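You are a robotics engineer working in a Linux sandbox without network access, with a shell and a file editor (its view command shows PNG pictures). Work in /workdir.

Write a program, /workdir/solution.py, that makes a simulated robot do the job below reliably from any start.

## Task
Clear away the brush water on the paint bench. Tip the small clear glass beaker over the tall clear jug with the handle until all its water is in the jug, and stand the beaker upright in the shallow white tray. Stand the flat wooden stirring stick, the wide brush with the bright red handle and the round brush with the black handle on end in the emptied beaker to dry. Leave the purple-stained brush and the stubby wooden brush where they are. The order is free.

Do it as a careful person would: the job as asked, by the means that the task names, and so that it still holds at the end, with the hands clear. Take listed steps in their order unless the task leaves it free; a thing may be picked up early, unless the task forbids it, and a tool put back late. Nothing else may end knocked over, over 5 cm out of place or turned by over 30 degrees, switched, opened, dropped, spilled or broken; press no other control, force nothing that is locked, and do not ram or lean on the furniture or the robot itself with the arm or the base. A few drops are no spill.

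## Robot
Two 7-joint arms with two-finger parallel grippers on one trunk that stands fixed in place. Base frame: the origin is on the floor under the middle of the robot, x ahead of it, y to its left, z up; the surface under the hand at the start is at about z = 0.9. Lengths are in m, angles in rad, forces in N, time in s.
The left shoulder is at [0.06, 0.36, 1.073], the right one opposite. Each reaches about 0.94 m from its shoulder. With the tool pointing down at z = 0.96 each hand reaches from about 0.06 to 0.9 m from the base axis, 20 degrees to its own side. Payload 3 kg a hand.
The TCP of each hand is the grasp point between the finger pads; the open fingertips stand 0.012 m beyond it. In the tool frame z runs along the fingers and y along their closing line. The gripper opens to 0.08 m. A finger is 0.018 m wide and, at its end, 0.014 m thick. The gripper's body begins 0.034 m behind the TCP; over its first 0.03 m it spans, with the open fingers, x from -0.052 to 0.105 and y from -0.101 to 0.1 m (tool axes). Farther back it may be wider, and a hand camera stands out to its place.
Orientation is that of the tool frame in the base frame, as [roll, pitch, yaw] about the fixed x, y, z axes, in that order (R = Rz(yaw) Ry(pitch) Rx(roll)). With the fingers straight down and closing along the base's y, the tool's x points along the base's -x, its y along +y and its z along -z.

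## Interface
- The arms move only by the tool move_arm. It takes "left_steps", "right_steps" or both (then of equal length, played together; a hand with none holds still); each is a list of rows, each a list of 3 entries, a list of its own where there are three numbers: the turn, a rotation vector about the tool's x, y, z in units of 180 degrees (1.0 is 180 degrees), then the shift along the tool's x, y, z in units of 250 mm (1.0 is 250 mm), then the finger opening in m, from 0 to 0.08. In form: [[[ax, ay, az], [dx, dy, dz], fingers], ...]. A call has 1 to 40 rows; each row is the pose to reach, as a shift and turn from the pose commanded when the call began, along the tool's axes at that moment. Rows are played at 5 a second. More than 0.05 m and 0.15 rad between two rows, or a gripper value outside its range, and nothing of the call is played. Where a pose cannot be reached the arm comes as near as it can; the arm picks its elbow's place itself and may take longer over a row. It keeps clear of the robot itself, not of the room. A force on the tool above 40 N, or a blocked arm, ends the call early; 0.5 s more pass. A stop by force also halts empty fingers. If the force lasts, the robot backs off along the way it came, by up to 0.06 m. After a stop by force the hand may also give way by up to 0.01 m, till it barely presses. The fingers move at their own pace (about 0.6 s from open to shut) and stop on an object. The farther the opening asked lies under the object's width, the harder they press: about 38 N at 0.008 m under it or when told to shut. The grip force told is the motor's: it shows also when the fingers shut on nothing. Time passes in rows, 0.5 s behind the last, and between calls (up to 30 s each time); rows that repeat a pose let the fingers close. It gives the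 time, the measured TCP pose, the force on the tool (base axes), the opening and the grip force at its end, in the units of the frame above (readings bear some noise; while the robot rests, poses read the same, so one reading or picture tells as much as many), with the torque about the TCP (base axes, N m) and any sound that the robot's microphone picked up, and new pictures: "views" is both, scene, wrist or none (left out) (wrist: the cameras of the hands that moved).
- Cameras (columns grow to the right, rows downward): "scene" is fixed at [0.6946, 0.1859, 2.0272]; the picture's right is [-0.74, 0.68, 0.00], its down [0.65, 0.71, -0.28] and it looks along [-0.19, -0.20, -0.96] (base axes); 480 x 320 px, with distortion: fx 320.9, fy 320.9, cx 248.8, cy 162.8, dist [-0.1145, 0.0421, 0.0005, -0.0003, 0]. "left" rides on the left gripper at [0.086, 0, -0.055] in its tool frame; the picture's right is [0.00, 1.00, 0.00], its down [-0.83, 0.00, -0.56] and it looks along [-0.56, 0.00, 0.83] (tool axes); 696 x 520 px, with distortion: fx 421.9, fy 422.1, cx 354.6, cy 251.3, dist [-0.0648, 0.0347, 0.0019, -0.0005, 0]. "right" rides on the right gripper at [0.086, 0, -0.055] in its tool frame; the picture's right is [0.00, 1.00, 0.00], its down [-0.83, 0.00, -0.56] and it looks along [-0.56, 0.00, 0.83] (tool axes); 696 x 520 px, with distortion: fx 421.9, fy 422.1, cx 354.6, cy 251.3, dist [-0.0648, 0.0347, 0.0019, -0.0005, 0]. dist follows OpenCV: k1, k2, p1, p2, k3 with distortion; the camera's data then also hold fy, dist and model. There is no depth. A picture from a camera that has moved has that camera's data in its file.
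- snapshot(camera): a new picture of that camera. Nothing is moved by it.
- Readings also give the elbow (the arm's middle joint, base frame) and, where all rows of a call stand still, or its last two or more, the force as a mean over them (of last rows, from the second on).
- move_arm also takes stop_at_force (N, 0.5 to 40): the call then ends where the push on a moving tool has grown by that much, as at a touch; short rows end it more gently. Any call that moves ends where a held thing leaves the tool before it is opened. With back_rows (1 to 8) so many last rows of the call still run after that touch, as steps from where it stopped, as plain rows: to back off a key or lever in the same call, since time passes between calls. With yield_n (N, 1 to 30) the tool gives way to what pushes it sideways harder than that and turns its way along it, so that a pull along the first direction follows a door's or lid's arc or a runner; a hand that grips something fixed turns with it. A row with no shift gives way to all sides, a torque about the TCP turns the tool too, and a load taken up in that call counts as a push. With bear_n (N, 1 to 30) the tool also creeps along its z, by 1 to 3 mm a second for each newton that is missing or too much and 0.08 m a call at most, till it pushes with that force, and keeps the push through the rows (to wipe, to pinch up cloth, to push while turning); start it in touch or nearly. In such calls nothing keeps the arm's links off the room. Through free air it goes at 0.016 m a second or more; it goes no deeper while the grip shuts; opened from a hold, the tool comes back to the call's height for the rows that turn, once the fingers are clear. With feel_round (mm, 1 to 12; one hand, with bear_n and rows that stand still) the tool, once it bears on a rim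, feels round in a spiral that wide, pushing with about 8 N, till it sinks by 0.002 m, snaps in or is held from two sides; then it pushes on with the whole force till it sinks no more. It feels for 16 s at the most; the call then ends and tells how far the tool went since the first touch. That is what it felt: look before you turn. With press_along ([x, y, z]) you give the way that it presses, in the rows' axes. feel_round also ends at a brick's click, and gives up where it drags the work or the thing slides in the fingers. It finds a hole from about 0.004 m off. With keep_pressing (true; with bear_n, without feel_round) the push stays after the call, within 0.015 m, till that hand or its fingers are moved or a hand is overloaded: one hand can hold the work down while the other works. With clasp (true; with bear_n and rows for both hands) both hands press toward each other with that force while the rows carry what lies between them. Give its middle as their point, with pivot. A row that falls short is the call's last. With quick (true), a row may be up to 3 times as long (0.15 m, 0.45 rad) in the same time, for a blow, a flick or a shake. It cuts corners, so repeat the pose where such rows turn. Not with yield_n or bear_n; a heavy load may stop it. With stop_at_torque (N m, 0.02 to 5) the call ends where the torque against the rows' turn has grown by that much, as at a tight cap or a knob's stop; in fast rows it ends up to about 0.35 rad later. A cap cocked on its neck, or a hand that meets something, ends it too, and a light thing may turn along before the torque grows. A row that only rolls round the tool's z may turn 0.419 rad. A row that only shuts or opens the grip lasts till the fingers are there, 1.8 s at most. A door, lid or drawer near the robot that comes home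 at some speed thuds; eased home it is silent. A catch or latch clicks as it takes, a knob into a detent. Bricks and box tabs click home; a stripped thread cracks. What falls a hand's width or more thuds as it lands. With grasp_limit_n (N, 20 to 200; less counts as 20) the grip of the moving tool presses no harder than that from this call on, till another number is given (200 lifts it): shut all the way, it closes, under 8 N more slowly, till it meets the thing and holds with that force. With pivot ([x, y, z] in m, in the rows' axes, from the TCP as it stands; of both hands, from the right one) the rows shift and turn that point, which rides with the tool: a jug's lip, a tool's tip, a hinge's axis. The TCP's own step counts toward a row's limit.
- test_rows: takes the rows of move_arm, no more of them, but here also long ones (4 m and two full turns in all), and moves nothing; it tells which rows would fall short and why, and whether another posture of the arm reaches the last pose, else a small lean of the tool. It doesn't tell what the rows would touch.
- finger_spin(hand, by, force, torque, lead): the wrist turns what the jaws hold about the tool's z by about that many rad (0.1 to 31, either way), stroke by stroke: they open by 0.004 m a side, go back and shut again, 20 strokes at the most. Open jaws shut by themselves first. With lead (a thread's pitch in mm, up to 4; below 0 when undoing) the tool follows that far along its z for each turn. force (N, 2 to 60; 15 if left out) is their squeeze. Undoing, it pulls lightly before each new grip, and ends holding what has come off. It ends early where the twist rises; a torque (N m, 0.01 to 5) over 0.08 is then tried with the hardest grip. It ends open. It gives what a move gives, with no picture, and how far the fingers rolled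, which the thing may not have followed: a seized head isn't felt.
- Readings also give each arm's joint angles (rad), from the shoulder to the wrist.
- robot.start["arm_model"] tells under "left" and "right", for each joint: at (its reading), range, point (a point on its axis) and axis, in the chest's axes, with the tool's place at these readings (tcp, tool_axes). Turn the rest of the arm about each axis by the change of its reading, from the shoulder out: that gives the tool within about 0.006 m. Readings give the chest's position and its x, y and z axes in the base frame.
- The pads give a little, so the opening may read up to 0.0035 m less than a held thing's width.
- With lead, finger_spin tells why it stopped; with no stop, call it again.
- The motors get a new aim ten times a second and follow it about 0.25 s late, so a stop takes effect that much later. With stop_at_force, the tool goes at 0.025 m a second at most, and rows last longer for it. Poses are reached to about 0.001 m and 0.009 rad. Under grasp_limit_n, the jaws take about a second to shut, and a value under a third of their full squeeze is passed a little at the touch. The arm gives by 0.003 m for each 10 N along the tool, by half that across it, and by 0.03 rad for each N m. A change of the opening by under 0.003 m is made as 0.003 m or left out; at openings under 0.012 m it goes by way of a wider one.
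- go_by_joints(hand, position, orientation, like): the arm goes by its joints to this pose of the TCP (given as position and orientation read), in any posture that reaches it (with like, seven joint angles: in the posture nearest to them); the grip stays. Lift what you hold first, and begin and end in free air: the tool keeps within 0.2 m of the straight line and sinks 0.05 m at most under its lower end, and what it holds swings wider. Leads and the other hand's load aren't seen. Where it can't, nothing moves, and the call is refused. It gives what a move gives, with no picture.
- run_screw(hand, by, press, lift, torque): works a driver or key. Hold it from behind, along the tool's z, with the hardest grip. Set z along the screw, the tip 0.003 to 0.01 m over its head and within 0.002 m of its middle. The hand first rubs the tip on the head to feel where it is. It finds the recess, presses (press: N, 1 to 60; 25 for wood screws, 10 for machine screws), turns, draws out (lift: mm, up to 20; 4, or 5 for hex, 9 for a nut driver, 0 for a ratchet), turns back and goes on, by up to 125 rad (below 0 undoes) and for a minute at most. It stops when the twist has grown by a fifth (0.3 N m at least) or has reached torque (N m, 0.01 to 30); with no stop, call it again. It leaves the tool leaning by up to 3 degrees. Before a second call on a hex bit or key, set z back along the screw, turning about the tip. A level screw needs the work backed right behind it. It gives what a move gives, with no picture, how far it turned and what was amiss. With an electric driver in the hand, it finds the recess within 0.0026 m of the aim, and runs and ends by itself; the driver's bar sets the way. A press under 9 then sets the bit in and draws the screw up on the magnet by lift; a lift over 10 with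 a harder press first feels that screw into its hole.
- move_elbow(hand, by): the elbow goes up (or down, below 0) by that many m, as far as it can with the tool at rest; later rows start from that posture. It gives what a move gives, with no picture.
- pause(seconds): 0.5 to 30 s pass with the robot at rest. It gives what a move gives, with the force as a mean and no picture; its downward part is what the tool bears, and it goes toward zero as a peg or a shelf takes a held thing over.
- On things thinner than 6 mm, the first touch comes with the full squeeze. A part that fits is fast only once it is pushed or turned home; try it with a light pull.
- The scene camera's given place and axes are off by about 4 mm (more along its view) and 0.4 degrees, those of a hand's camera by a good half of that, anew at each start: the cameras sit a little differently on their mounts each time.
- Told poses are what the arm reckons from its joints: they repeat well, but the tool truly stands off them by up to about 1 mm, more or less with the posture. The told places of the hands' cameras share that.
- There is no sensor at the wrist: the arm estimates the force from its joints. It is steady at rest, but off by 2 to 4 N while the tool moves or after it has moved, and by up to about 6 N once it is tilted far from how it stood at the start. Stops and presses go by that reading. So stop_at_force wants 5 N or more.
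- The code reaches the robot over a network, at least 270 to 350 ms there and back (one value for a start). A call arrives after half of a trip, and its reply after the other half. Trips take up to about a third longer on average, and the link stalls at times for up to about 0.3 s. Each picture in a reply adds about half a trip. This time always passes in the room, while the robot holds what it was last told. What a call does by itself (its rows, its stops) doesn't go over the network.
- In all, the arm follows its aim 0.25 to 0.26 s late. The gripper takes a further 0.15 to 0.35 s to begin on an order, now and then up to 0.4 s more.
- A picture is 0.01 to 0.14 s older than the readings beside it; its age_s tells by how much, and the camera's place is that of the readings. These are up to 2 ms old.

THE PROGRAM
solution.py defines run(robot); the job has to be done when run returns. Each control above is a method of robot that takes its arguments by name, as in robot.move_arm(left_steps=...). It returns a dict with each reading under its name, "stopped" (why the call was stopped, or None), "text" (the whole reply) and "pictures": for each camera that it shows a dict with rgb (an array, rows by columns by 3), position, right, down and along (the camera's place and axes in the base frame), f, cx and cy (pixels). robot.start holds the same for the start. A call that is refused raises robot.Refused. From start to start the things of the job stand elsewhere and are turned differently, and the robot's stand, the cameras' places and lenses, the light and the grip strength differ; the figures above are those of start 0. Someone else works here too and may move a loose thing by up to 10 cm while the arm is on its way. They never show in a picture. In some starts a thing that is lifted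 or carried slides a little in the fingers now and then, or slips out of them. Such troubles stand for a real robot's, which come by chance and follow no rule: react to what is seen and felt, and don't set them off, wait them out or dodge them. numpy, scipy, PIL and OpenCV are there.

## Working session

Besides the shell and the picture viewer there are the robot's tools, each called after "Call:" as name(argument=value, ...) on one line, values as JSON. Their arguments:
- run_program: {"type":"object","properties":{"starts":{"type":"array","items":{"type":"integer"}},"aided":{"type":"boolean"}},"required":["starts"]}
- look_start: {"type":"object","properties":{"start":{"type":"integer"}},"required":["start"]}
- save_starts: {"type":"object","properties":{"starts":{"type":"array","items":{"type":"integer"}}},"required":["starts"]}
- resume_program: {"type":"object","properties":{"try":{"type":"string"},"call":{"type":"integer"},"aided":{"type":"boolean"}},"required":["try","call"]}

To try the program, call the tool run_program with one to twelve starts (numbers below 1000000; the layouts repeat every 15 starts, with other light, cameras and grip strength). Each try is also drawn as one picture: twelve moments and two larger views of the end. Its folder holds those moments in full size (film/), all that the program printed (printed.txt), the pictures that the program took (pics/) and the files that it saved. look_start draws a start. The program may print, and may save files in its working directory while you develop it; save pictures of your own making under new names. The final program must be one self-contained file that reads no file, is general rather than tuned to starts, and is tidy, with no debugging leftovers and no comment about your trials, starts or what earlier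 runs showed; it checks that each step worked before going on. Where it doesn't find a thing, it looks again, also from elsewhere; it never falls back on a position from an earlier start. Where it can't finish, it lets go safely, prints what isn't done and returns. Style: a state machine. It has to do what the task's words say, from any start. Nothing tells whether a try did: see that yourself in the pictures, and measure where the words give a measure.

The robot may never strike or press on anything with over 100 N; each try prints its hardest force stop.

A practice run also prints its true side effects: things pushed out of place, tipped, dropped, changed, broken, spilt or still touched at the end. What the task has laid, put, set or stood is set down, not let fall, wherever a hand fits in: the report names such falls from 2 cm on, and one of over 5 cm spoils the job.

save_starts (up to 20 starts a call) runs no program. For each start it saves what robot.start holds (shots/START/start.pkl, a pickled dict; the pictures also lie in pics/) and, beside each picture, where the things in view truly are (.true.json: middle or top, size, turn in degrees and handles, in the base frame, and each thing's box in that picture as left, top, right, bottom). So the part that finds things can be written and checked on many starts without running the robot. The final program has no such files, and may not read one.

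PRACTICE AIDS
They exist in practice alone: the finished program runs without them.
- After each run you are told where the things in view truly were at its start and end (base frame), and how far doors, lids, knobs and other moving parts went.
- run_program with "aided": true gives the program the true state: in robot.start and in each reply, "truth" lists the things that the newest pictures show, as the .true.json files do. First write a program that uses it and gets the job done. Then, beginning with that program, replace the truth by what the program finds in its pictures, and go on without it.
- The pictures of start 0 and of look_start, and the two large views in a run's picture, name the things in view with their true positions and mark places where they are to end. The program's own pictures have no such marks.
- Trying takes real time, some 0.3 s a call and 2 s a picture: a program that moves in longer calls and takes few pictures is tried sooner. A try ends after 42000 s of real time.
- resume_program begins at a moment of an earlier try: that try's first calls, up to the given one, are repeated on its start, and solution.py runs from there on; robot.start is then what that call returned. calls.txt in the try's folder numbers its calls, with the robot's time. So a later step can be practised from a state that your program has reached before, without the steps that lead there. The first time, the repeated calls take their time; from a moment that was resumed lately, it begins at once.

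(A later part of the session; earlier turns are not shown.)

```bash
cd /workdir/dev; cat p5_plan.py
```

```text
# ---------------------------------------------------------------- planning

# grip is the tool's pose in the frame of the thing. route is a row of poses of the thing, so the
# tool follows route @ grip; at route[ready] the hand waits while the cameras take a last look.
# A relay only takes the thing to where it can be gripped better.
Move = namedtuple("Move", "cost hand grip route ready postures relay", defaults=[False])
Hold = namedtuple("Hold", "hand name grip")

FLARE = np.arctan((BEAKER.rim - BEAKER.foot) / BEAKER.height)
CARRY_HEIGHT = TABLE + JUG.height + 0.025
POUR_TILTS = np.radians([0, 12, 24, 35, 47, 59, 71, 83, 95, 106, 116])
HEADINGS = np.radians(np.arange(0, 360, 15))
SHELF = (0.93, 1.22)                    # nothing goes beyond this x above this z
PARKING = np.array([-0.6, -0.45, 0.0, 1.9, 0.0, 1.65, -0.8])    # high up and out to the arm's own side
RELAY_COST = 12
AMPLE = 0.04                            # clearances are not told beyond this


def pinches():
    """Grips on the beaker's wall, with the tool tilted along the wall toward the beaker's x."""
    forward = np.array([1.0, 0.0, 0.0])
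    for tilt, side in itertools.product(np.radians((24, 35)), (1, -1)):
        out = np.array([0.0, side, 0.0])
        down = -np.cos(FLARE) * UP - np.sin(FLARE) * out
        depth = 0.034 * np.cos(tilt) - 0.024 * np.sin(tilt) - 0.005
        place = out * (BEAKER.rim - 0.002) + UP * BEAKER.height + down * depth + forward * 0.002
        yield 2 * tilt, pose(axes_from(down * np.cos(tilt) + forward * np.sin(tilt), -forward), place)


def rod_grip(rod, mark, tilt, camera):
    """A grip across a lying rod, the tool tilted toward its lower end and the camera toward +x or -x."""
    lowest = 0.012 * np.cos(tilt) + 0.009 * abs(np.sin(tilt))
    return pose(axes_from((-np.sin(tilt), 0, -np.cos(tilt)), (camera, 0, 0)),
                (mark + 0.004 * np.sin(tilt), 0, lowest + 0.001 - rod.thickness / 2))


def standing_grips(rod):
    """Grips, with their costs, that leave enough of the rod below the hand."""
    flat = rod.handle == rod.length
    styles = ((0, 1, 0.0), (22, -1, 2.5)) if flat else ((25, -1, 0.0), (35, -1, 0.6), (8, 1, 0.8))
    for (i, mark), (tilt, camera, cost) in itertools.product(enumerate(rod.grips), styles):
        yield cost + 0.6 * i, rod_grip(rod, mark, np.radians(tilt), camera)


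def lattice(boxes, spacing):
    return np.concatenate([np.column_stack(combinations(*(
        np.linspace(a, b, int((b - a) / spacing) + 2) for a, b in zip(low, high)))) for low, high in boxes])


def ball_gaps(solid, obstacles):
    """For each ball of the solid, the gap to the nearest of the obstacles."""
    distance, nearest = cKDTree(obstacles[:, :3]).query(solid[..., :3], distance_upper_bound=0.3)
    return np.minimum(distance - np.append(obstacles[:, 3], 0)[nearest] - solid[..., 3], 0.1)


def hand_gaps(tools, opening, obstacles):
    """For each tool pose, the gap between the hand and the nearest of the obstacles."""
    boxes = np.array([box for box in hand_boxes(opening) if box[1][1] > 0])
    low, high = boxes[:, 0].min(0) - AMPLE, boxes[:, 1].max(0) + AMPLE
    gaps = np.full(len(tools), AMPLE)
    for start in range(0, len(tools), 400):
        local = apply(np.linalg.inv(tools[start:start + 400]), obstacles[:, :3])
        which, ball = np.nonzero(((local > low) & (local < high)).all(-1))
        points = local[which, ball, None]
        points[..., 1] = abs(points[..., 1])
        outside = np.maximum(np.maximum(boxes[:, 0] - points, points - boxes[:, 1]), 0)
        np.minimum.at(gaps, start + which, np.linalg.norm(outside, axis=-1).min(-1) - obstacles[ball, 3])
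    return gaps


def within_reach(hand, tools):
    wrists = tools[..., :3, 3] - 0.207 * tools[..., :3, 2]
    return np.linalg.norm(wrists - SHOULDERS[hand], axis=-1) < 0.81


def squeeze(gaps, wanted):
    return (np.maximum(wanted - gaps, 0) / wanted) ** 2


def cheapest(moves, purpose):
    if not moves:
        raise NoWay(f"there is no clear way to {purpose}")
    return min(moves, key=lambda move: move.cost)


class Planner:
    """Tries out many ways of doing a step on the models of bench and arms, and picks the easiest."""

    def __init__(self, rig, bench):
        self.rig, self.bench = rig, bench
        self.failed = []    # tool poses at which moves have gone wrong

    def room(self, hand, postures, opening, obstacles, load=None):
        """For each posture, the arm's clearance and its depth in the clutter."""
        arm = self.rig.arms[hand]
        tools, rounded = arm.tools(postures), arm.links(postures)[:, 3:]
        if load is not None:
            rounded = np.concatenate([rounded, carried(tools, load)], 1)
        skin = carried(tools, balls(lattice(hand_boxes(opening), 0.03), 0.002))
        whole = np.concatenate([rounded, skin], 1)
        shelf = np.maximum(SHELF[0] - whole[..., 0], SHELF[1] - whole[..., 2]) - whole[..., 3]
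        clearance = np.min([hand_gaps(tools, opening, obstacles), ball_gaps(rounded, obstacles).min(1),
                            shelf.min(1)], 0)
        return clearance, self.bench.depth_in_clutter(whole).max(1)

    def moves(self, hand, grips, routes, costs, ready, without, count=1, start=None, load=None):
        """The best few of these routes that the arm can follow, from any posture or from the one given."""
        arm, paths = self.rig.arms[hand], routes @ np.reshape(grips, (-1, 1, 4, 4))
        grips, costs = np.broadcast_to(grips, (len(routes), 4, 4)), costs + np.zeros(len(routes))
        tried = np.flatnonzero(within_reach(hand, paths).all(1) & (costs < np.inf))
        if not len(tried):
            return []
        postures, followed = arm.follow(arm.solve(paths[tried, 0]) if start is None else start, paths[tried])
        costs = costs[tried] + arm.strain(postures).max(1)
        costs += 0.15 * abs(postures[:, ready] - self.rig.posture(hand)).max(1)
        for tool in self.failed:
            distance, angle = gap(paths[tried, ready:], tool)
            costs += 3 * ((distance < 0.012) & (angle < 0.3)).any(1)
        obstacles, found = self.bench.obstacles(*without), []
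        order = np.flatnonzero(followed)[np.argsort(costs[followed])]
        for batch in np.array_split(order, len(order) // 40 + 1):
            if not len(batch) or (len(found) >= count and costs[batch[0]] > found[count - 1].cost):
                break
            room = self.room(hand, postures[batch].reshape(-1, 7), AJAR, obstacles, load)
            clearance, depth = room[0].reshape(len(batch), -1).min(1), room[1].reshape(len(batch), -1).max(1)
            total = costs[batch] + 6 * squeeze(clearance, 0.02) + 150 * depth
            found += [Move(cost, hand, grips[tried[i]], routes[tried[i]], ready, postures[i])
                      for i, cost, clear in zip(batch, total, clearance > 0.001) if clear]
            found.sort(key=lambda move: move.cost)
        return found[:count]

    def picks(self, hand, name, grip, poses, cost, count):
        """Ways to come at a thing from a stand-off, take it with this grip and lift it."""
        back = -(poses @ grip)[:, :3, 2]
        if name == "beaker":
            offsets = (0.1 * back, 0.04 * UP, 0, 0.05 * UP)
        else:
            offsets = (0.03 * back + 0.08 * UP, 0.03 * back, 0, 0.06 * UP)
        routes = np.stack([shifted(poses, by) for by in offsets], 1)
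        return self.moves(hand, grip, routes, cost, 0, (name,), count)

    def carry(self, hand, grip, beaker, posture, routes, costs, ready):
        """The best of these routes for the held beaker, with an upright way to it put in front."""
        def above(places):
            outward = (places - SHOULDERS[hand]) * (1, 1, 0)
            pull = np.clip(np.linalg.norm(outward, axis=-1, keepdims=True) - 0.76, 0, 0.1)
            return (places - unit(outward) * pull) * (1, 1, 0) + UP * CARRY_HEIGHT

        routes, costs = np.concatenate([routes, routes]), np.tile(costs + np.zeros(len(routes)), 2)
        first = azimuth(beaker[:3, 0])
        sweep = wrap(azimuth(routes[:, 0, :3, 0]) - first)
        sweep[len(sweep) // 2:] -= 2 * np.pi * np.sign(sweep[len(sweep) // 2:])
        shares = np.linspace(0, 1, 11)
        leave, arrive = above(beaker[:3, 3]), above(routes[:, :1, :3, 3])
        lead = upright(leave + (arrive - leave) * shares[:, None], first + sweep[:, None] * shares)
        routes = np.concatenate([np.broadcast_to(beaker, (len(routes), 1, 4, 4)), lead, routes], 1)
        costs = np.where(abs(sweep) < 4.5, costs + 0.2 * abs(sweep), np.inf)
        load = carried(np.linalg.inv(grip), SOLIDS["beaker"][::3])
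        return self.moves(hand, grip, routes, costs, ready + 1 + len(shares), ("beaker",), 1, posture, load)

    def pours(self, hand, grip, beaker, posture):
        """Tipping the beaker toward its x, its lip over the jug's mouth and its wall just clear of the rim."""
        upstream, slope = 0.013, POUR_TILTS + FLARE
        hanging = np.minimum(BEAKER.height * np.cos(slope), (JUG.rim + 0.004 - upstream) / np.tan(slope))
        rise = JUG.height + np.maximum(hanging, 0) + np.interp(POUR_TILTS, (1.5, 2.0), (0.018, 0.026))
        lips = np.outer(rise, UP) - (upstream, 0, 0)
        tilts = turn(np.outer(POUR_TILTS, (0, 1, 0)))
        tipping = pose(tilts, lips - tilts @ (BEAKER.rim, 0, BEAKER.height))
        routes = upright(self.bench.places["jug"][:3, 3], HEADINGS)[:, None] @ tipping
        inward = heading(HEADINGS) @ unit(SHOULDERS[OTHER[hand]] - SHOULDERS[hand])
        return self.carry(hand, grip, beaker, posture, routes, 2 * np.maximum(inward, 0), 0)

    def set_downs(self, hand, grip, beaker, posture, places, costs):
        spot, angle = combinations(np.arange(len(places)), HEADINGS)
        poses = upright(places[spot], angle)
        routes = np.stack([shifted(poses, UP * rise) for rise in (0.1, 0.045, 0.0)], 1)
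        return self.carry(hand, grip, beaker, posture, routes, costs[spot], 1)

    def tray_spots(self):
        """Places in the tray and their costs: near its middle, and within easy reach of both arms."""
        offsets = np.column_stack(combinations((0, -0.03, 0.03), (0, -0.012, 0.012), (TRAY_FLOOR,)))
        places = apply(self.bench.places["tray"], offsets)
        farthest = shoulder_distances(places).max(0)
        costs = 20 * np.hypot(offsets[:, 0], 2 * offsets[:, 1]) + 40 * np.maximum(farthest - 0.8, 0)
        best = np.argsort(costs)[:4]
        return places[best], costs[best]

    def free_spots(self, name, solid, angles):
        """Poses on the bare bench, within reach of both arms and away from other things, and their costs."""
        x, y, angle = combinations(np.arange(0.48, 0.8, 0.02), np.arange(-0.4, 0.4, 0.02), angles)
        poses = upright(np.column_stack([x, y, np.full(len(x), TABLE)]), angle)
        points = carried(poses, solid)
        room = (self.bench.elbow_room(name)[self.bench.grid.index(points)] - points[..., 3]).min(1)
        obstacles = self.bench.obstacles(name)
        tall = np.concatenate([obstacles[obstacles[:, 2] > TABLE + 0.03] * (1, 1, 0, 1), [(9, 9, 0, 0)]])
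        apart = cKDTree(tall[:, :2]).query(points[..., :2])[0].min(1)
        farthest = shoulder_distances(points[..., :3]).max((0, 2))
        costs = 4 * squeeze(room, 0.04) + 4 * squeeze(apart, 0.13) + 30 * np.maximum(farthest - 0.74, 0)
        best = [i for i in np.argsort(costs) if room[i] > 0.004][:6 * len(angles)]
        if not best:
            raise Trouble("there is no free place on the bench")
        return poses[best], costs[best]

    def take_beaker(self, to_pour):
        """The best pinch, judged also by the pouring and the setting down that it leads to."""
        poses, found = upright(self.bench.places["beaker"][:3, 3], HEADINGS), []
        for hand, (cost, grip) in itertools.product(HANDS, pinches()):
            for pick in self.picks(hand, "beaker", grip, poses, cost, 2):
                total, state = pick.cost, (pick.route[-1], pick.postures[-1])
                if to_pour:
                    pours = self.pours(hand, grip, *state)
                    if not pours:
                        found.append(pick._replace(cost=total + 3 * RELAY_COST, relay=True))
                        continue
                    total += pours[0].cost
                    state = pours[0].route[pours[0].ready], pours[0].postures[pours[0].ready]
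                endings = self.set_downs(hand, grip, *state, *self.tray_spots()) if "tray" in self.bench.places else []
                found.append(pick._replace(cost=total + (endings[0].cost if endings else RELAY_COST)))
        return cheapest(found, "take the beaker")

    def _beaker_state(self, hold):
        return hold.hand, hold.grip, self.rig.tool(hold.hand) @ np.linalg.inv(hold.grip), self.rig.posture(hold.hand)

    def pour(self, hold):
        return cheapest(self.pours(*self._beaker_state(hold)), "pour")

    def place_beaker(self, hold):
        return cheapest(self.set_downs(*self._beaker_state(hold), *self.tray_spots()), "the tray")

    def put_down(self, hold):
        """Leaving the held thing on a free part of the bench."""
        if hold.name == "beaker":
            poses, costs = self.free_spots("beaker", SOLIDS["beaker"][::3], (0.0,))
            return cheapest(self.set_downs(*self._beaker_state(hold), poses[:, :3, 3], costs), "put the beaker down")
        poses, costs = self.free_spots(hold.name, SOLIDS[hold.name][::3], HEADINGS[::2])
        rest = RODS[hold.name].thickness / 2
        routes = np.stack([shifted(poses, UP * (rest + rise)) for rise in (0.12, 0.05, 0.0)], 1)
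        return cheapest(self.moves(hold.hand, hold.grip, routes, costs, 1, (hold.name,)), "put it down")

    def entries(self, name):
        """Routes of a rod from above the beaker to its floor, past the rods already there, and their costs."""
        foot, solid = self.bench.places["beaker"][:3, 3], SOLIDS[name]
        angle, righted, lean, back, aside = combinations(
            HEADINGS, (0, 1), np.radians((14, 20, 26)), (0.02, 0.011, 0.002), (0, -0.009, 0.009, -0.017, 0.017))
        heights = np.linspace(BEAKER.height + 0.018, 0, 5)
        leans = lean[:, None] * (1 - righted[:, None] * heights / heights[0])
        ahead = (1 - righted[:, None]) * heights * np.tan(leans) - back[:, None]
        tips = (foot + heading(angle)[:, None] * ahead[..., None] + (heading(angle + np.pi / 2) * aside[:, None])[:, None]
                + np.outer(heights + BEAKER_FLOOR, UP))
        routes = rod_poses(np.dstack([tips, angle[:, None] + 0 * leans, np.pi / 2 - leans]))
        points = carried(routes, solid[::2])
        share = (points[..., 2] - foot[2]) / BEAKER.height
        wall = BEAKER.foot + (BEAKER.rim - BEAKER.foot) * share - BEAKER_WALL - level_distance(points[..., :3], foot)
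        wall = np.hypot(np.maximum(wall, 0), np.maximum(share - 1, 0) * BEAKER.height) - points[..., 3]
        others = self.bench.obstacles(*(self.bench.places.keys() - set(self.bench.standing())), name)
        costs = (5 * squeeze(wall.min((1, 2)), 0.007) + 5 * squeeze(ball_gaps(points, others).min((1, 2)), 0.009)
                 + 3 * (lean.max() - lean) + 0.2 * righted)
        costs[wall.min((1, 2)) < 0.002] = np.inf
        for other in RODS.keys() & self.bench.places.keys() - {name, *self.bench.standing()}:
            shoulder = min(SHOULDERS.values(), key=lambda at: level_distance(at, self.bench.places[other][:3, 3]))
            costs += 1 - np.cos(angle - azimuth(foot - shoulder))
        groups = np.arange(len(costs)).reshape(2 * len(HEADINGS), -1)
        best = np.take_along_axis(groups, np.argsort(costs[groups])[:, :2], 1).ravel()
        return routes[best], costs[best]

    def insertions(self, hand, name, grip, entries):
        """The entries with the hand above the leaning rod or a little to its side, led in from behind."""
        entry, roll = combinations(np.arange(len(entries[0])), (0.0, -0.3, 0.3, -0.6, 0.6))
        routes = entries[0][entry] @ pose(turn(np.outer(roll, (1, 0, 0))), np.zeros(3))[:, None]
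        back = -(routes @ grip)[..., :3, 2]
        lead, leave = shifted(routes[:, 0], 0.07 * back[:, 0] + 0.025 * UP), shifted(routes[:, -1], 0.06 * back[:, -1])
        routes = np.concatenate([lead[:, None], routes, leave[:, None]], 1)
        return self.moves(hand, grip, routes, entries[1][entry] + 2 * roll ** 2, 1, (name,))

    def stand_rod(self, hold):
        return cheapest(self.insertions(hold.hand, hold.name, hold.grip, self.entries(hold.name)), "the beaker")

    def take_rod(self, name):
        """The best way to take a rod, judged also by the standing up that it leads to."""
        rod, lying = RODS[name], self.bench.places[name]
        reversed_ = lying @ upright((rod.length, 0, 0), np.pi)
        poses = np.array([lying, reversed_] if rod.handle == rod.length else [lying])
        entries, found = self.entries(name), []
        picks = [pick for hand, (cost, grip) in itertools.product(HANDS, standing_grips(rod))
                 for pick in self.picks(hand, name, grip, poses, cost, 1)]
        for pick in sorted(picks, key=lambda move: move.cost):
            if not found or pick.cost + entries[1].min() < min(move.cost for move in found):
                found += [pick._replace(cost=pick.cost + ending.cost)
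                          for ending in self.insertions(pick.hand, name, pick.grip, entries)]
        if not found or min(move.cost for move in found) > RELAY_COST:
            marks, tilts, cameras = combinations(np.linspace(0.012, rod.grips[0], 7), (0, -0.6, 0.6, -0.95, 0.95), (1, -1))
            grips = np.array([rod_grip(rod, *style) for style in zip(marks, tilts, cameras)])
            costs = RELAY_COST + 20 * abs(marks - 0.55 * rod.length) + 2 * abs(tilts)
            found += [pick._replace(relay=True)
                      for hand in HANDS for pick in self.picks(hand, name, grips, lying + 0 * grips, costs, 1)]
        return cheapest(found, f"take the {rod.name}")

    def route(self, hand, goal, hold):
        """Postures by way of which the arm swings to the goal clear of the bench, and all that it passes."""
        arm, start = self.rig.arms[hand], self.rig.posture(hand)
        ends = np.array([start, goal])
        raised, backed = arm.moved(ends, 0.08 * UP), arm.moved(ends, -0.08 * arm.tools(ends)[:, :3, 2])
        exits = [np.zeros((0, 2, 7)), raised[None], np.array([raised, arm.moved(raised, 0.12 * UP)]),
                 np.array([backed, arm.moved(backed, 0.12 * UP)])]
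        load = carried(np.linalg.inv(hold.grip), SOLIDS[hold.name][::2]) if hold and hold.hand == hand else None
        obstacles, options = self.bench.obstacles(hold and hold.name), []
        for middle, up, down in itertools.product(([], [PARKING]), exits, exits):
            stops = np.array([start, *up[:, 0], *middle, *down[::-1, 1], goal])
            spans = abs(np.diff(stops, axis=0)).max(1)
            passed = np.concatenate([np.linspace(a, b, int(span / 0.07) + 2) for a, b, span in zip(stops, stops[1:], spans)])
            length = spans.sum() + 0.3 * len(stops)
            if options and length > min(option[0] for option in options):
                continue
            clearance, depth = self.room(hand, passed, self.rig.width(hand), obstacles, load)
            lowest = carried(arm.tools(passed), HAND_BALLS if load is None else np.concatenate([HAND_BALLS, load]))
            clearance = np.minimum(clearance, (lowest[..., 2] - lowest[..., 3]).min(1) - TABLE)
            risks = 10 * squeeze(clearance, AMPLE) + 300 * depth
            if clearance.min() > min(0.008, clearance[[0, -1]].min() - 0.006):
                options.append((length + np.maximum(risks - risks[[0, -1]].max() / 2, 0).sum(), stops[1:], passed))
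        if not options:
            raise NoWay(f"the {hand} arm has no clear way")
        return min(options, key=lambda option: option[0])[1:]

    def arm_gaps(self, hand, postures, other_postures):
        """For each posture, the gap to the other arm in any of its postures."""
        mine = self.rig.arms[hand].solid(postures)
        theirs = self.rig.arms[OTHER[hand]].solid(np.reshape(other_postures, (-1, 7))).reshape(-1, 4)
        return np.min([ball_gaps(mine, theirs[theirs[:, 3] == radius]).min(-1) for radius in set(theirs[:, 3])], 0)

    def view_costs(self, hand, postures, targets, busy, across, blind):
        """For each posture, how poorly the hand's camera sees the targets from it; infinite if it won't do."""
        cameras = self.rig.arms[hand].tools(postures) @ EYE
        eyes = cameras[:, :3, 3]
        distance, back = np.linalg.norm(eyes - targets.mean(0), axis=1), unit(eyes - targets.mean(0))
        apart = self.arm_gaps(hand, postures, busy)
        clearance, depth = self.room(hand, postures, WIDE_OPEN, self.bench.obstacles())
        sights = balls(np.linspace(targets + 0 * eyes[:, None], eyes[:, None] + 0 * targets, 12, axis=-2)[:, :, 1:], 0)
        hidden = ball_gaps(sights, self.rig.arms[OTHER[hand]].solid(busy[0])).min(-1) < 0.005
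        costs = (2 * squeeze(apart, 0.1) + 12 * hidden.mean(1) + 300 * depth
                 + 6 * distance + abs(np.arcsin(back[:, 2]) - 0.8))
        costs += sum(4 * (np.linalg.norm(eyes - eye, axis=1) < 0.15) for eye in blind)
        if across is not None:
            costs += 3 * np.maximum(0.9 - abs(heading(azimuth(back)) @ across), 0)
        aimed = (-(back * cameras[:, :3, 2]).sum(1) > 0.975) & (distance > 0.25)
        return np.where(aimed & (apart > 0.04) & (clearance > 0.03), costs, np.inf)

    def viewpoints(self, hand, targets, busy, across, blind):
        """Postures, best first, from which the hand's camera sees the targets.

        busy holds the postures that the other arm will pass, first the one that it has when
        the picture is taken. across is a direction to look along, either way, if possible,
        and blind holds camera places that have not shown what was looked for.
        """
        arm, present = self.rig.arms[hand], self.rig.posture(hand)[None]
        if self.view_costs(hand, present, targets, busy, across, blind)[0] < 3.4:
            return present
        bearing, rise, roll, distance = combinations(
            np.radians(np.arange(0, 360, 20)), np.radians((22, 34, 47, 62)), np.radians(np.arange(0, 360, 60)),
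            (0.3, 0.4, 0.52))
        back = heading(bearing) * np.cos(rise)[:, None] + UP * np.sin(rise)[:, None]
        eyes = targets.mean(0) + back * distance[:, None]
        tools = pose(axes_from(-back, UP) @ turn(np.outer(roll, UP)), eyes) @ np.linalg.inv(EYE)
        tools = tools[within_reach(hand, tools)]
        postures = arm.solve(tools)
        postures = np.concatenate([present, postures[arm.reaches(postures, tools)]])
        change = abs(postures - present).max(1)
        costs = (self.view_costs(hand, postures, targets, busy, across, blind)
                 + 0.6 * arm.strain(postures) + 0.2 * change + 0.8 * (change > 0))
        return postures[np.argsort(costs)[:np.isfinite(costs).sum()]]
```

```bash
cd /workdir/dev; cat p6_job.py
```

```text
# ---------------------------------------------------------------- the job

class State(Enum):
    SURVEY = auto()
    SEARCH = auto()
    CHOOSE = auto()
    TAKE_BEAKER = auto()
    POUR = auto()
    PLACE_BEAKER = auto()
    TAKE_ROD = auto()
    STAND_ROD = auto()
    INSPECT = auto()
    PUT_DOWN = auto()
    RECOVER = auto()
    FINISH = auto()
    DONE = auto()


THINGS = ("jug", "tray", "beaker", *RODS)
# The least scores for a thing to count as seen, and as surely still where it was.
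ENOUGH = {"jug": 0.37, "tray": 0.6, "beaker": 0.5, "stick": 0.45, "wide": 0.5, "round": 0.55}
SURE = {"jug": 0.5, "tray": 0.9, "beaker": 0.6, "stick": 0.55, "wide": 0.6, "round": 0.65}
CLOSE, STANDING, HELD = 0.35, 0.33, 0.3    # the same for things seen from very near, in the beaker and in a hand
# Hand, x, y, z and backward tilt of the tool for pictures that cover the bench.
SURVEY_STOPS = (("left", 0.5, 0.42, 1.28, 0.09), ("left", 0.62, 0.32, 1.24, 0.2), ("right", 0.48, -0.08, 1.28, 0.09),
                ("right", 0.65, -0.22, 1.24, 0.14), ("right", 0.66, -0.45, 1.24, 0.14), ("right", 0.5, -0.52, 1.28, 0.09),
                ("left", 0.62, 0.1, 1.24, 0.09), ("left", 0.48, -0.03, 1.28, 0.09), ("left", 0.48, 0.2, 1.28, 0.09),
                ("right", 0.48, -0.3, 1.28, 0.09))
MAX_TRIES, MAX_SURVEYS, MAX_TROUBLES, MAX_SECONDS = 6, 8, 24, 800


class Job:
    """The state machine. Each state is the method of its name and returns the next state."""

    def __init__(self, robot):
        self.rig, self.bench = Rig(robot), Bench()
        self.planner = Planner(self.rig, self.bench)
        self.hold = None        # what a hand has gripped
        self.aim = None         # the thing that is being worked on
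        self.way_out = None     # hand and tool poses that lead out of a tight place
        self.emptied = self.spilt = False
        self.lost_at = None     # where a thing was last known to be that has not been sought since
        self.unchecked = {}     # rods not yet seen to stand in the beaker, and the looks that did not show them
        self.blind = []         # the camera places of those looks
        self.doubted = {}       # where things were thought to be when a close look did not show them
        self.missed = Counter()
        self.tries = Counter()

    def run(self):
        state = State.SURVEY
        while state is not State.DONE:
            self.tries[state] += 1
            try:
                state = getattr(self, state.name.lower())()
            except Trouble as trouble:
                print(f"{state.name}: {trouble}")
                state = State.DONE if state is State.FINISH else State.RECOVER
            if self.tries[State.RECOVER] > MAX_TROUBLES and state is not State.DONE:
                state = State.FINISH
        print("Not done: " + "; ".join(self.undone()) if self.undone() else "The job is done.")

    def undone(self):
        steps = [(self.emptied, "the beaker is not emptied"),
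                 (not self.spilt, "water may have missed the jug"),
                 (self.bench.beaker_in_tray(), "the beaker does not stand in the tray")]
        steps += [(name in self.bench.standing() and name not in self.unchecked,
                   f"the {rod.name} is not seen to stand in the beaker") for name, rod in RODS.items()]
        return [text for done, text in steps if not done]

    # ------------------------------------------------------------ states

    def survey(self):
        """Looks over the whole bench for what is missing, each time from somewhat different places."""
        shift = 0.05 * heading(2.4 * self.tries[State.SURVEY]) * (self.tries[State.SURVEY] > 1)
        views = self.tour(SURVEY_STOPS, shift)
        for name in self.missing():
            self.missed[name] = 0 if self.locate(name, views, AREA) else self.missed[name] + 1
        self.bench.carve(views)
        return State.CHOOSE

    def search(self):
        """Looks for what is missing from above the place where it was lost."""
        place, self.lost_at = self.lost_at, None
        stops = [stop for stop in SURVEY_STOPS if not (self.hold and self.hold.hand == stop[0])]
        stops.sort(key=lambda stop: level_distance(np.add(stop[1:4], (0.06, 0, 0)), place))
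        views = self.tour(stops[:3], np.zeros(3))
        for name in self.missing():
            self.locate(name, views, area_round(place, 0.3))
        return State.CHOOSE

    def choose(self):
        """Picks the next step from what is done and what is known."""
        places = self.bench.places
        if self.rig.reading["time"] > MAX_SECONDS:
            return State.FINISH
        if self.lost_at is not None:
            return State.SEARCH
        if any(self.missed[name] < 3 for name in self.missing()) and self.tries[State.SURVEY] < MAX_SURVEYS:
            return State.SURVEY
        if self.hold:
            return self.carry_on()
        if self.unchecked and "beaker" in places:
            return State.INSPECT
        if not (self.emptied and self.bench.beaker_in_tray()):
            self.aim = "beaker"
            possible = {"beaker", "tray" if self.emptied else "jug"} <= places.keys()
            return State.TAKE_BEAKER if possible and self.tries["beaker"] < MAX_TRIES else State.FINISH
        waiting = [name for name in RODS
                   if name in places and name not in self.bench.standing() and self.tries[name] < MAX_TRIES]
        self.aim = min(waiting, key=lambda name: self.tries[name] // 3, default=None)
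        return State.TAKE_ROD if waiting else State.FINISH

    def carry_on(self):
        """What is to be done with the thing in the hand."""
        if self.hold.name != "beaker":
            state, possible = State.STAND_ROD, self.bench.beaker_in_tray()
        elif self.emptied:
            state, possible = State.PLACE_BEAKER, "tray" in self.bench.places
        else:
            state, possible = State.POUR, "jug" in self.bench.places
        self.tries[state, self.hold.name] += 1
        return state if possible and self.tries[state, self.hold.name] % 4 != 0 else State.PUT_DOWN

    def take_beaker(self):
        self.tries["beaker"] += 1
        move = self.take("beaker", lambda: self.planner.take_beaker(not self.emptied), (0.001, 0.009))
        for name in self.bench.standing():
            self.lose(name, self.bench.places["tray"])
        return State.PUT_DOWN if move.relay else self.carry_on()

    def pour(self):
        hand = self.hold.hand
        _, tools = self.line_up(lambda: self.planner.pour(self.hold), "jug")
        self.way_out = hand, tools[:1]
        self.rig.glide(hand, tools[1:4], 0.02, 0.07)
        before = self.bench.places["jug"]
        self.confirm("jug", [self.rig.look(side) for side in HANDS])
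        if gap(before, self.bench.places["jug"])[0] > 0.012:
            raise Trouble("the jug has been moved")
        self.way_out = hand, tools[3::-1]
        self.rig.glide(hand, tools[4:], 0.01, 0.035)
        self.rig.robot.pause(seconds=2.0)
        views = [self.rig.look(side) for side in HANDS]
        self.check_hold(views)
        tipped = self.held_pose()
        lip = apply(tipped, np.array([[BEAKER.rim, 0, BEAKER.height]]))[0]
        self.spilt |= level_distance(lip, self.refit("jug", views).pose[:3, 3]) > JUG.rim
        self.rig.glide(hand, tools[::-1], 0.025, 0.1)
        self.way_out = None
        if tipped[2, 2] > np.cos(np.radians(100)):
            raise Trouble("the beaker has turned in the fingers and was not tipped far enough")
        self.emptied = True
        return self.carry_on()

    def place_beaker(self):
        self.set_down(self.line_up(lambda: self.planner.place_beaker(self.hold), "tray")[1])
        self.confirm("beaker", [self.rig.look(side) for side in HANDS])
        return State.CHOOSE

    def take_rod(self):
        self.tries[self.aim] += 1
        move = self.take(self.aim, lambda: self.planner.take_rod(self.aim), (0.004, 0.021))
        return State.PUT_DOWN if move.relay else self.carry_on()

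    def stand_rod(self):
        hand, name, _ = self.hold
        _, (*descent, floor, leave) = self.line_up(lambda: self.planner.stand_rod(self.hold), "beaker")
        if not self.bench.beaker_in_tray():
            raise Trouble("the beaker has been moved out of the tray")
        self.way_out = hand, descent[:1]
        self.lower(hand, descent, floor, 0.03)
        self.bench.places[name], self.unchecked[name] = self.held_pose(), 0
        self.let_go([leave, shifted(leave, 0.04 * UP + 0.3 * (leave - floor)[:3, 3])])
        return State.CHOOSE

    def inspect(self):
        """Looks at the beaker from two sides, from others each time, and checks what should stand in it."""
        foot = self.bench.places["beaker"][:3, 3]
        targets = foot + np.outer((0.02, 0.08, 0.14), UP)
        for hand in sorted(HANDS, key=lambda side: level_distance(self.rig.eye(side), foot)):
            across = heading(azimuth(self.rig.eye(OTHER[hand]) - foot) + np.pi / 2)
            self.watch(hand, targets, [self.rig.posture(OTHER[hand])], across, self.blind)
        views = [self.rig.look(hand) for hand in HANDS]
        self.confirm("beaker", views)
        for name in self.bench.standing():
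            found = find_standing_rod(views, RODS[name], self.bench.places["beaker"][:3, 3], self.bench.places[name])
            if found.score > STANDING:
                self.bench.places[name] = found.pose
                self.unchecked.pop(name, None)
            elif name in self.unchecked:
                self.unchecked[name] += 1
                if self.unchecked[name] == 3:
                    self.lose(name, self.bench.places[name])
        self.blind = self.blind + [view.eye for view in views] if self.unchecked else []
        self.confirm("tray", views)
        return State.CHOOSE

    def put_down(self):
        """Leaves the held thing on the bench, to be taken anew."""
        move = self.planner.put_down(self.hold)
        self.go_to(move)
        self.set_down(move.route[move.ready:] @ move.grip)
        self.missed.clear()
        return State.CHOOSE

    def recover(self):
        """Gets the hand out of where it is, and finds out whether it still holds its thing."""
        if self.hold and self.rig.width(self.hold.hand) < 0.001:
            self.lose(self.hold.name, self.held_pose())
            self.hold = None
        if self.way_out:
            (hand, tools), self.way_out = self.way_out, None
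            if self.hold is None:
                self.rig.fingers(hand, AJAR)
            self.rig.glide(hand, tools, 0.015, 0.07)
        return State.CHOOSE

    def finish(self):
        """Puts down what is still held and draws both arms back."""
        if self.hold:
            self.put_down()
        for hand in HANDS:
            self.travel(hand, PARKING)
        return State.DONE

    # ------------------------------------------------------------ seeing

    def missing(self):
        return [name for name in THINGS if name not in self.bench.places and not (self.hold and self.hold.name == name)]

    def lose(self, name, last):
        """Forgets a thing's place, so that it is sought round this pose next."""
        self.lost_at = last[:3, 3]
        for gone in [name, *(self.bench.standing() if name == "beaker" else [])]:
            self.bench.places.pop(gone, None)
            self.unchecked.pop(gone, None)

    def tour(self, stops, shift):
        """Pictures from those of these stops that a free hand can get to."""
        views = []
        for hand, x, y, z, tilt in stops:
            if self.hold is None or self.hold.hand != hand:
                tool = pose(turn((0, tilt, 0)) @ axes_from(-UP, (-1, 0, 0)), shift + (x, y, z))
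                with suppress(NoWay):
                    self.travel(hand, self.rig.arms[hand].solve(tool[None])[0])
                views.append(self.rig.look(hand))
        return views

    def seek(self, name, views, area):
        """The thing, if it is seen in this area."""
        places = self.bench.places
        if name == "jug":
            found = find_vessel(views, JUG, area)
            found = found._replace(pose=upright(found.pose[:3, 3], jug_handle(views, found.pose[:3, 3])))
        elif name == "tray":
            found = find_tray(views, area)
        elif name == "beaker":
            if "tray" in places and self.emptied:
                placed = find_vessel(views, BEAKER, area_round(places["tray"][:3, 3], 0.1), True)
                if self.bench.in_tray(placed.pose[:3, 3], 0.02) and placed.score > ENOUGH[name]:
                    return placed
            found = find_vessel(views, BEAKER, area, not_near=places["jug"][:3, 3] if "jug" in places else None)
        else:
            found = find_rod(views, RODS[name], area, lambda place: self.bench.uncluttered(name, place))
        return found if found.score > ENOUGH[name] - 0.03 * self.missed[name] else None

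    def locate(self, name, views, area):
        """Notes where a missing thing is, if it is seen in this area or, for a rod once held, in the beaker."""
        places, found = self.bench.places, self.seek(name, views, area)
        if self.tries[State.STAND_ROD, name] and "beaker" in places:
            standing = find_standing_rod(views, RODS[name], places["beaker"][:3, 3])
            if standing.score > (found.score if found and found.score > SURE[name] else STANDING):
                found, self.unchecked[name] = standing, 0
        if found:
            places[name] = found.pose
        return bool(found)

    def refit(self, name, views):
        """The thing, fitted to each picture from where it was last seen; fits that agree are averaged."""
        last = self.bench.places[name]
        if name == "tray":
            fits = [fit_tray([view], np.array([*last[:2, 3], azimuth(last[:3, 0])])) for view in views]
        elif name in RODS:
            fits = [fit_rod([view], RODS[name], last) for view in views]
        else:
            shape, in_tray = JUG if name == "jug" else BEAKER, bool(self.bench.in_tray(last[:3, 3]))
            fits = [fit_vessel([view], shape, last[:3, 3], in_tray) for view in views]
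            fits = [fit._replace(pose=pose(last[:3, :3], fit.pose[:3, 3])) for fit in fits]
        best = max(fits, key=lambda fit: fit.score)
        agreeing = [fit.pose[:3, 3] for fit in fits
                    if fit is best or (fit.score > 0.7 * best.score and gap(fit.pose, best.pose)[0] < 0.02)]
        return best._replace(pose=pose(best.pose[:3, :3], np.mean(agreeing, 0)))

    def confirm(self, name, views):
        """Brings a thing's place up to date from close pictures; what stands in the beaker goes with it."""
        places = self.bench.places
        before, found = places[name], self.refit(name, views)
        if found.score < SURE[name]:
            moved = self.seek(name, views, area_round(before[:3, 3], 0.2))
            if moved and moved.score > found.score + 0.05:
                found = moved
            elif found.score < 0.6 * ENOUGH[name]:
                self.lose(name, before)
                raise Trouble(f"the {name} is not where it was")
        places[name] = found.pose
        if name == "beaker":
            for rod in self.bench.standing():
                places[rod] = shifted(places[rod], (found.pose - before)[:3, 3])

    def last_look(self, name, view):
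        """Makes sure that a thing is still right under the hand, unless a search has settled that doubt before."""
        place = self.bench.places[name]
        if name in RODS:
            shown = lies_there(view, RODS[name], place)
        else:
            found = self.refit(name, [view])
            shown = found.score > CLOSE and gap(found.pose, place)[0] < 0.012
        middle = carried(place, SOLIDS[name])[:, :3].mean(0)
        if not shown and np.linalg.norm(middle - self.doubted.get(name, 0)) > 0.012:
            self.doubted[name] = middle
            self.lose(name, place)
            raise Trouble(f"the {name} is not under the hand")

    def held_pose(self):
        return self.rig.tool(self.hold.hand) @ np.linalg.inv(self.hold.grip)

    def check_hold(self, views):
        """Makes sure that the thing is still in the hand, notes if it has slid there and tells whether it was seen."""
        hand, name, grip = self.hold
        if self.rig.width(hand) < 0.001:
            raise Trouble(f"the {name} has slipped out")
        found = fit_held(views, name, self.rig.tool(hand), grip, self.emptied)
        if found.score > HELD and gap(found.pose, self.held_pose())[0] > 0.007:
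            self.hold = Hold(hand, name, np.linalg.inv(found.pose) @ self.rig.tool(hand))
        return found.score > HELD

    def oversee(self, move, goal):
        """Both cameras' pictures of the held thing above this goal; a rod that doesn't show is sought from other sides."""
        hand, name, _ = self.hold
        marks = np.outer((0.01, 0.05, 0.09), (1, 0, 0)) if name in RODS else 0.03 * UP[None]
        targets = np.concatenate([goal + np.outer((0.02, 0.08), UP), apply(self.held_pose(), marks)])
        across = self.rig.tool(hand)[:3, 1] if name in RODS else None
        blind = []
        while len(blind) < (3 if name in RODS else 1):
            self.watch(OTHER[hand], targets, move.postures[move.ready:], across, blind)
            views = [self.rig.look(hand), self.rig.look(OTHER[hand])]
            if self.check_hold(views):
                break
            blind.append(views[1].eye)
        return views

    # ------------------------------------------------------------ moving

    def make_way(self, hand, postures):
        """Parks the other arm if it stands in the way of these postures."""
        other = OTHER[hand]
        if self.planner.arm_gaps(hand, postures, self.rig.posture(other)).min() < 0.025:
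            if self.hold and self.hold.hand == other:
                raise NoWay(f"the {other} arm is in the way")
            stops, passed = self.planner.route(other, PARKING, self.hold)
            if self.planner.arm_gaps(other, passed, self.rig.posture(hand)).min() < 0:
                raise NoWay("the arms are in each other's way")
            self.rig.swing(other, stops)

    def travel(self, hand, goal):
        if abs(goal - self.rig.posture(hand)).max() > 0.02:
            stops, passed = self.planner.route(hand, goal, self.hold)
            self.make_way(hand, passed)
            self.rig.swing(hand, stops)

    def watch(self, hand, targets, busy, across, blind):
        """Takes a free hand to where its camera sees the targets, if there is a way past the other arm."""
        for goal in self.planner.viewpoints(hand, targets, busy, across, blind)[:12]:
            if abs(goal - self.rig.posture(hand)).max() < 0.02:
                return
            with suppress(NoWay):
                stops, passed = self.planner.route(hand, goal, self.hold)
                if self.planner.arm_gaps(hand, passed, self.rig.posture(OTHER[hand])).min() > 0.025:
                    self.rig.swing(hand, stops)
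                    return

    def go_to(self, move):
        """Takes the hand to where it waits for the last look; a held beaker stays upright on the way."""
        level = self.hold and self.hold.name == "beaker"
        if not level:
            self.travel(move.hand, move.postures[0])
        self.make_way(move.hand, move.postures)
        if move.ready:
            self.rig.glide(move.hand, move.route[1:move.ready + 1] @ move.grip, 0.02, 0.08)

    def line_up(self, plan, anchor):
        """Goes to the start of a move and looks; plans anew until things are as planned.

        Returns the move and the tool poses of the rest of it, corrected by what was seen.
        """
        for _ in range(4):
            move, before = plan(), self.bench.places[anchor]
            if self.hold is None:
                self.rig.fingers(move.hand, AJAR)
            self.go_to(move)
            self.confirm(anchor, self.oversee(move, before[:3, 3]) if self.hold else [self.rig.look(move.hand)])
            route = move.route[move.ready:]
            tools = self.bench.places[anchor] @ np.linalg.inv(before) @ route @ (self.hold or move).grip
            distance, angle = gap(tools, route @ move.grip)
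            if distance.max() < 0.018 and angle.max() < 0.15:
                return move, tools
        raise Trouble(f"the {anchor} does not stay in place")

    def take(self, name, plan, widths):
        """Grips a thing and lifts it; widths is the range that the fingers must end in."""
        move, (_, near, grasp, lifted) = self.line_up(plan, name)
        hand = move.hand
        self.way_out = hand, [near, shifted(near, 0.05 * UP)]
        self.rig.glide(hand, [near], 0.02)
        self.last_look(name, self.rig.look(hand))
        self.planner.failed.append(grasp)
        self.rig.feel(hand, resample([self.rig.tool(hand), grasp], 0.004, 0.04), 0.003)
        if gap(self.rig.tool(hand), grasp)[0] > 0.004:
            raise Trouble(f"the hand met something on its way to the {name}")
        if not widths[0] < self.rig.fingers(hand, 0.0) < widths[1]:
            raise Trouble(f"the fingers did not close on the {name}")
        self.planner.failed.pop()
        self.hold = Hold(hand, name, move.grip)
        del self.bench.places[name]
        self.way_out = hand, [lifted]
        self.rig.glide(hand, [shifted(grasp, 0.01 * UP), lifted], 0.01)
        if self.rig.width(hand) < widths[0]:
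            raise Trouble(f"the {name} has slipped out")
        self.way_out = None
        return move

    def lower(self, hand, approach, goal, leeway):
        """Feels the held thing down until it rests, at most leeway above the goal."""
        close = shifted(goal, 0.012 * unit((approach[-1] - goal)[:3, 3]))
        rows = [resample([self.rig.tool(hand), *approach, close], 0.005, 0.04),
                resample([close, goal, shifted(goal, -0.008 * UP)], 0.002, 0.04)]
        self.rig.feel(hand, np.concatenate(rows), 0.014)
        if (self.rig.tool(hand) - goal)[2, 3] > leeway:
            self.planner.failed.append(goal)
            raise Trouble("the held thing met something on its way down")

    def set_down(self, tools):
        hand, name, grip = self.hold
        self.way_out = hand, tools[:1]
        self.lower(hand, tools[:1], tools[-1], 0.016)
        resting = tools[-1] @ np.linalg.inv(grip)
        self.bench.places[name] = resting if name in RODS else upright(resting[:3, 3])
        self.let_go([shifted(tools[-1], 0.05 * UP), shifted(tools[-1], 0.05 * UP - 0.04 * tools[-1][:3, 2])])

    def let_go(self, way_out):
        hand, self.hold = self.hold.hand, None
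        self.way_out = hand, way_out
        self.rig.fingers(hand, AJAR)
        self.rig.glide(hand, way_out, 0.015)
        self.way_out = None


def run(robot):
    Job(robot).run()
```

```bash
cd /workdir/dev; cat debug.py
```

```text
# ======== development logging (not part of the final program)
import pickle as _pk, time as _tm, traceback as _tb
_F=open('log.txt','w',buffering=1); _S={'truth':{},'pics':[],'t':0,'state':'','job':None}
np.set_printoptions(precision=1,suppress=True,linewidth=200)
_N={'glue size beaker':'beaker','water jug':'jug','white paint tray':'tray','stirring stick':'stick','wide wash brush':'wide','big round brush':'round'}
_T0=_tm.time(); MAX_SECONDS=450
def _log(*a): print(f"{_S['t']:6.1f} {(_tm.time()-_T0)/60:4.0f}m",*a,file=_F)
def _cen(t,n):
    if n=='tray': return np.array(t['top'])
    c=np.array(t['centre']); return c-0.022*heading(np.radians(t['yaw'])) if n=='jug' else c
def _err(n,P):
    t=_S['truth'].get(n)
    mid={'beaker':(0,0,.045),'jug':(0,0,.07),'tray':(0,0,.004)}.get(n) or (RODS[n].length/2,0,0); c=apply(P,np.array([mid],float))[0]
    o=f'at {c[0]:.3f},{c[1]:.3f},{c[2]:.3f}'
    if n in RODS: o+=f' az {np.degrees(azimuth(P[:3,0])):.0f} rise {np.degrees(np.arcsin(P[2,0])):.0f}'
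    if n=='beaker': o+=f' tilt {np.degrees(np.arccos(min(P[2,2],1))):.0f}'
    return o if t is None else o+f" err {(c-_cen(t,n))*1000} T yaw {t['yaw']} tilt {t.get('tilt')}"
class _Spy:
    def __init__(s,r): s.r=r; s.start=r.start; s.Refused=r.Refused
    def __getattr__(s,k):
        def f(**a):
            r=getattr(s.r,k)(**a); _S['t']=r.get('time',_S['t'])
            if k=='snapshot':
                for t in r.get('truth') or []:
                    n=_N.get(t['name'])
                    if n:
                        o=_S['truth'].get(n); J=_S['job']
                        if o and np.linalg.norm(_cen(o,n)-_cen(t,n))>.008 and not (J.hold and J.hold.name==n): _log('   TRUTH moved',n,_cen(o,n)*1000,'->',_cen(t,n)*1000,t['yaw'],t.get('tilt'))
                        _S['truth'][n]=t
            else:
                if r.get('stopped'): _log('   STOP',k,r['stopped'][:110],[(h,r[h+'_gripper_width'],r[h+'_position']) for h in HANDS if h+'_steps' in a or a.get('hand')==h])
                for l in r['text'].split('\n'):
                    if 'sound' in l or 'short' in l: _log('   TEXT',l[:200])
            return r
        return f
def _wrap(o,n,after):
    g=o[n] if isinstance(o,dict) else getattr(o,n)
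    def f(*a,**k):
        r=g(*a,**k); after(r,*a); return r
    o.__setitem__(n,f) if isinstance(o,dict) else setattr(o,n,f)
_V=View.__init__
def _vi(s,p,solids,wood=None):
    _V(s,p,solids,wood); J=_S['job']; s.n=len(_S['pics'])
    _S['pics'].append(dict(solids=solids,wood=wood,state=_S['state'],truth=dict(_S['truth']),hold=J.hold and tuple(J.hold),places=dict(J.bench.places),aim=J.aim,tools={h:J.rig.tool(h) for h in HANDS},t=_S['t']))
View.__init__=_vi
_ns=lambda v:[x.n for x in v][:3]
_wrap(Job,'refit',lambda r,s,n,v:_log('  refit',n,_ns(v),f'{r.score:.2f}',_err(n,r.pose)))
_wrap(Job,'seek',lambda r,s,n,v,a:_log('  seek',n,_ns(v),r and f'{r.score:.2f} '+_err(n,r.pose)))
_wrap(globals(),'find_standing_rod',lambda r,v,rod,*a:(lambda n:_log('  standing',n,_ns(v),f'{r.score:.2f}',_err(n,r.pose)))([k for k in RODS if RODS[k] is rod][0]))
_wrap(globals(),'fit_held',lambda r,v,n,tool,grip,e:_log('  held',n,_ns(v),f'{r.score:.2f}',_err(n,r.pose),'change',np.array(gap(r.pose,tool@np.linalg.inv(grip)))*(1000,57.3),'| nominal',_err(n,tool@np.linalg.inv(grip)).split('err')[-1].split('T')[0]))
_wrap(globals(),'lies_there',lambda r,v,rod,P:(lambda n:_log('  near',n,v.n,r,_err(n,P)))([k for k in RODS if RODS[k] is rod][0]))
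_wrap(Rig,'fingers',lambda r,s,h,o:o==0 and _log('  shut',h,r,s.reading[h+'_finger_force']))
_wrap(Rig,'feel',lambda r,s,h,p,*a:_log('  feel',h,(s.tool(h)-p[-1])[:3,3]*1000,s.reading[h+'_contact_force']))
_wrap(Job,'watch',lambda r,s,h,t,*a:(lambda e:_log('  watch',h,f'bearing {np.degrees(azimuth(e)):.0f} rise {np.degrees(np.arcsin(unit(e)[2])):.0f} dist {np.linalg.norm(e):.2f}'))(s.rig.eye(h)-t.mean(0)))
_wrap(Job,'go_to',lambda r,s,m:_log('  move',m.hand,f'cost {m.cost:.1f} az {np.degrees(azimuth(m.route[m.ready+1,:3,0])):.0f} grip',m.grip[:3,3]*1000,f'dq {abs(m.postures[m.ready]-s.rig.posture(m.hand)).max():.2f}'))
def _state(n):
    g=getattr(Job,n)
    def f(s):
        global MAX_SECONDS
        _S['state']=n
        if _tm.time()-_T0>3.3*3600: MAX_SECONDS=0
        if n!='choose': _log(n.upper(),s.aim)
        try: return g(s)
        except Trouble as e: _log('!!! TROUBLE',e); raise
    setattr(Job,n,f)
for _s in State:
    if _s is not State.DONE: _state(_s.name.lower())
_AM={"left": {"at": [0.38921, -0.1871, 0.13963, 1.65702, 0.02618, 1.66993, 0.52761], "range": [[-2.86234, 2.86234], [-1.72788, 1.72788], [-2.86234, 2.86234], [0.10472, 3.03687], [-2.86234, 2.86234], [-0.57596, 3.12414], [-3.64774, 2.07694]], "point": [[0.06, 0.36, 0.0], [0.06, 0.36, 0.0], [0.0056, 0.3823, 0.3105], [0.0755, 0.3412, 0.3257], [0.3973, 0.1507, 0.4458], [0.3973, 0.1507, 0.4458], [0.4732, 0.1062, 0.3387]], "axis": [[0.0, 0.0, -1.0], [0.3795, 0.9252, 0.0], [0.1722, -0.0706, -0.9825], [0.5023, 0.8643, 0.0259], [-0.8591, 0.5022, -0.099], [0.5047, 0.8633, -0.0002], [0.0001, 0.0001, 1.0]], "slides": [False, False, False, False, False, False, False], "tcp": [0.4732, 0.1062, 0.2387], "tool_axes": [[-1.0, 0.0014, 0.0001], [0.0014, 1.0, -0.0001], [-0.0001, -0.0001, -1.0]]}, "right": {"at": [0.10402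, -0.25691, 0.08116, 1.45508, 0.02251, 1.94255, 0.19129], "range": [[-2.86234, 2.86234], [-1.72788, 1.72788], [-2.86234, 2.86234], [0.10472, 3.03687], [-2.86234, 2.86234], [-0.57596, 3.12414], [-3.64774, 2.07694]], "point": [[0.06, -0.36, 0.0], [0.06, -0.36, 0.0], [-0.0198, -0.3683, 0.3056], [0.0586, -0.3534, 0.3265], [0.3801, -0.2895, 0.5428], [0.3801, -0.2895, 0.5428], [0.4665, -0.2728, 0.4358]], "axis": [[0.0, 0.0, 1.0], [-0.1039, 0.9946, 0.0], [-0.2526, -0.0264, 0.9672], [-0.1815, 0.9832, -0.0206], [0.9149, 0.1765, 0.3632], [-0.1895, 0.9819, 0.0004], [-0.0001, 0.0004, -1.0]], "slides": [False, False, False, False, False, False, False], "tcp": [0.4665, -0.2728, 0.3358], "tool_axes": [[-1.0, 0.0006, 0.0001], [0.0006, 1.0, 0.0004], [-0.0001, 0.0004, -1.0]]}}
def _resume(J):
    J.emptied=True
    for h in HANDS: J.rig.openings[h]=WIDE_OPEN if J.rig.width(h)>.06 else AJAR
def run(robot):
    t=_tm.time(); spy=_Spy(robot); resumed=robot.start['time']>0
    if resumed: spy.start=dict(robot.start,arm_model=_AM)
    _S['job']=J=Job(spy)
    if resumed: _resume(J)
    try: J.run()
    except Exception: _log(_tb.format_exc()); raise
    finally: _log('END',J.undone(),f'real {_tm.time()-t:.0f}s'); _pk.dump(_S['pics'],open('views.pkl','wb'))
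```

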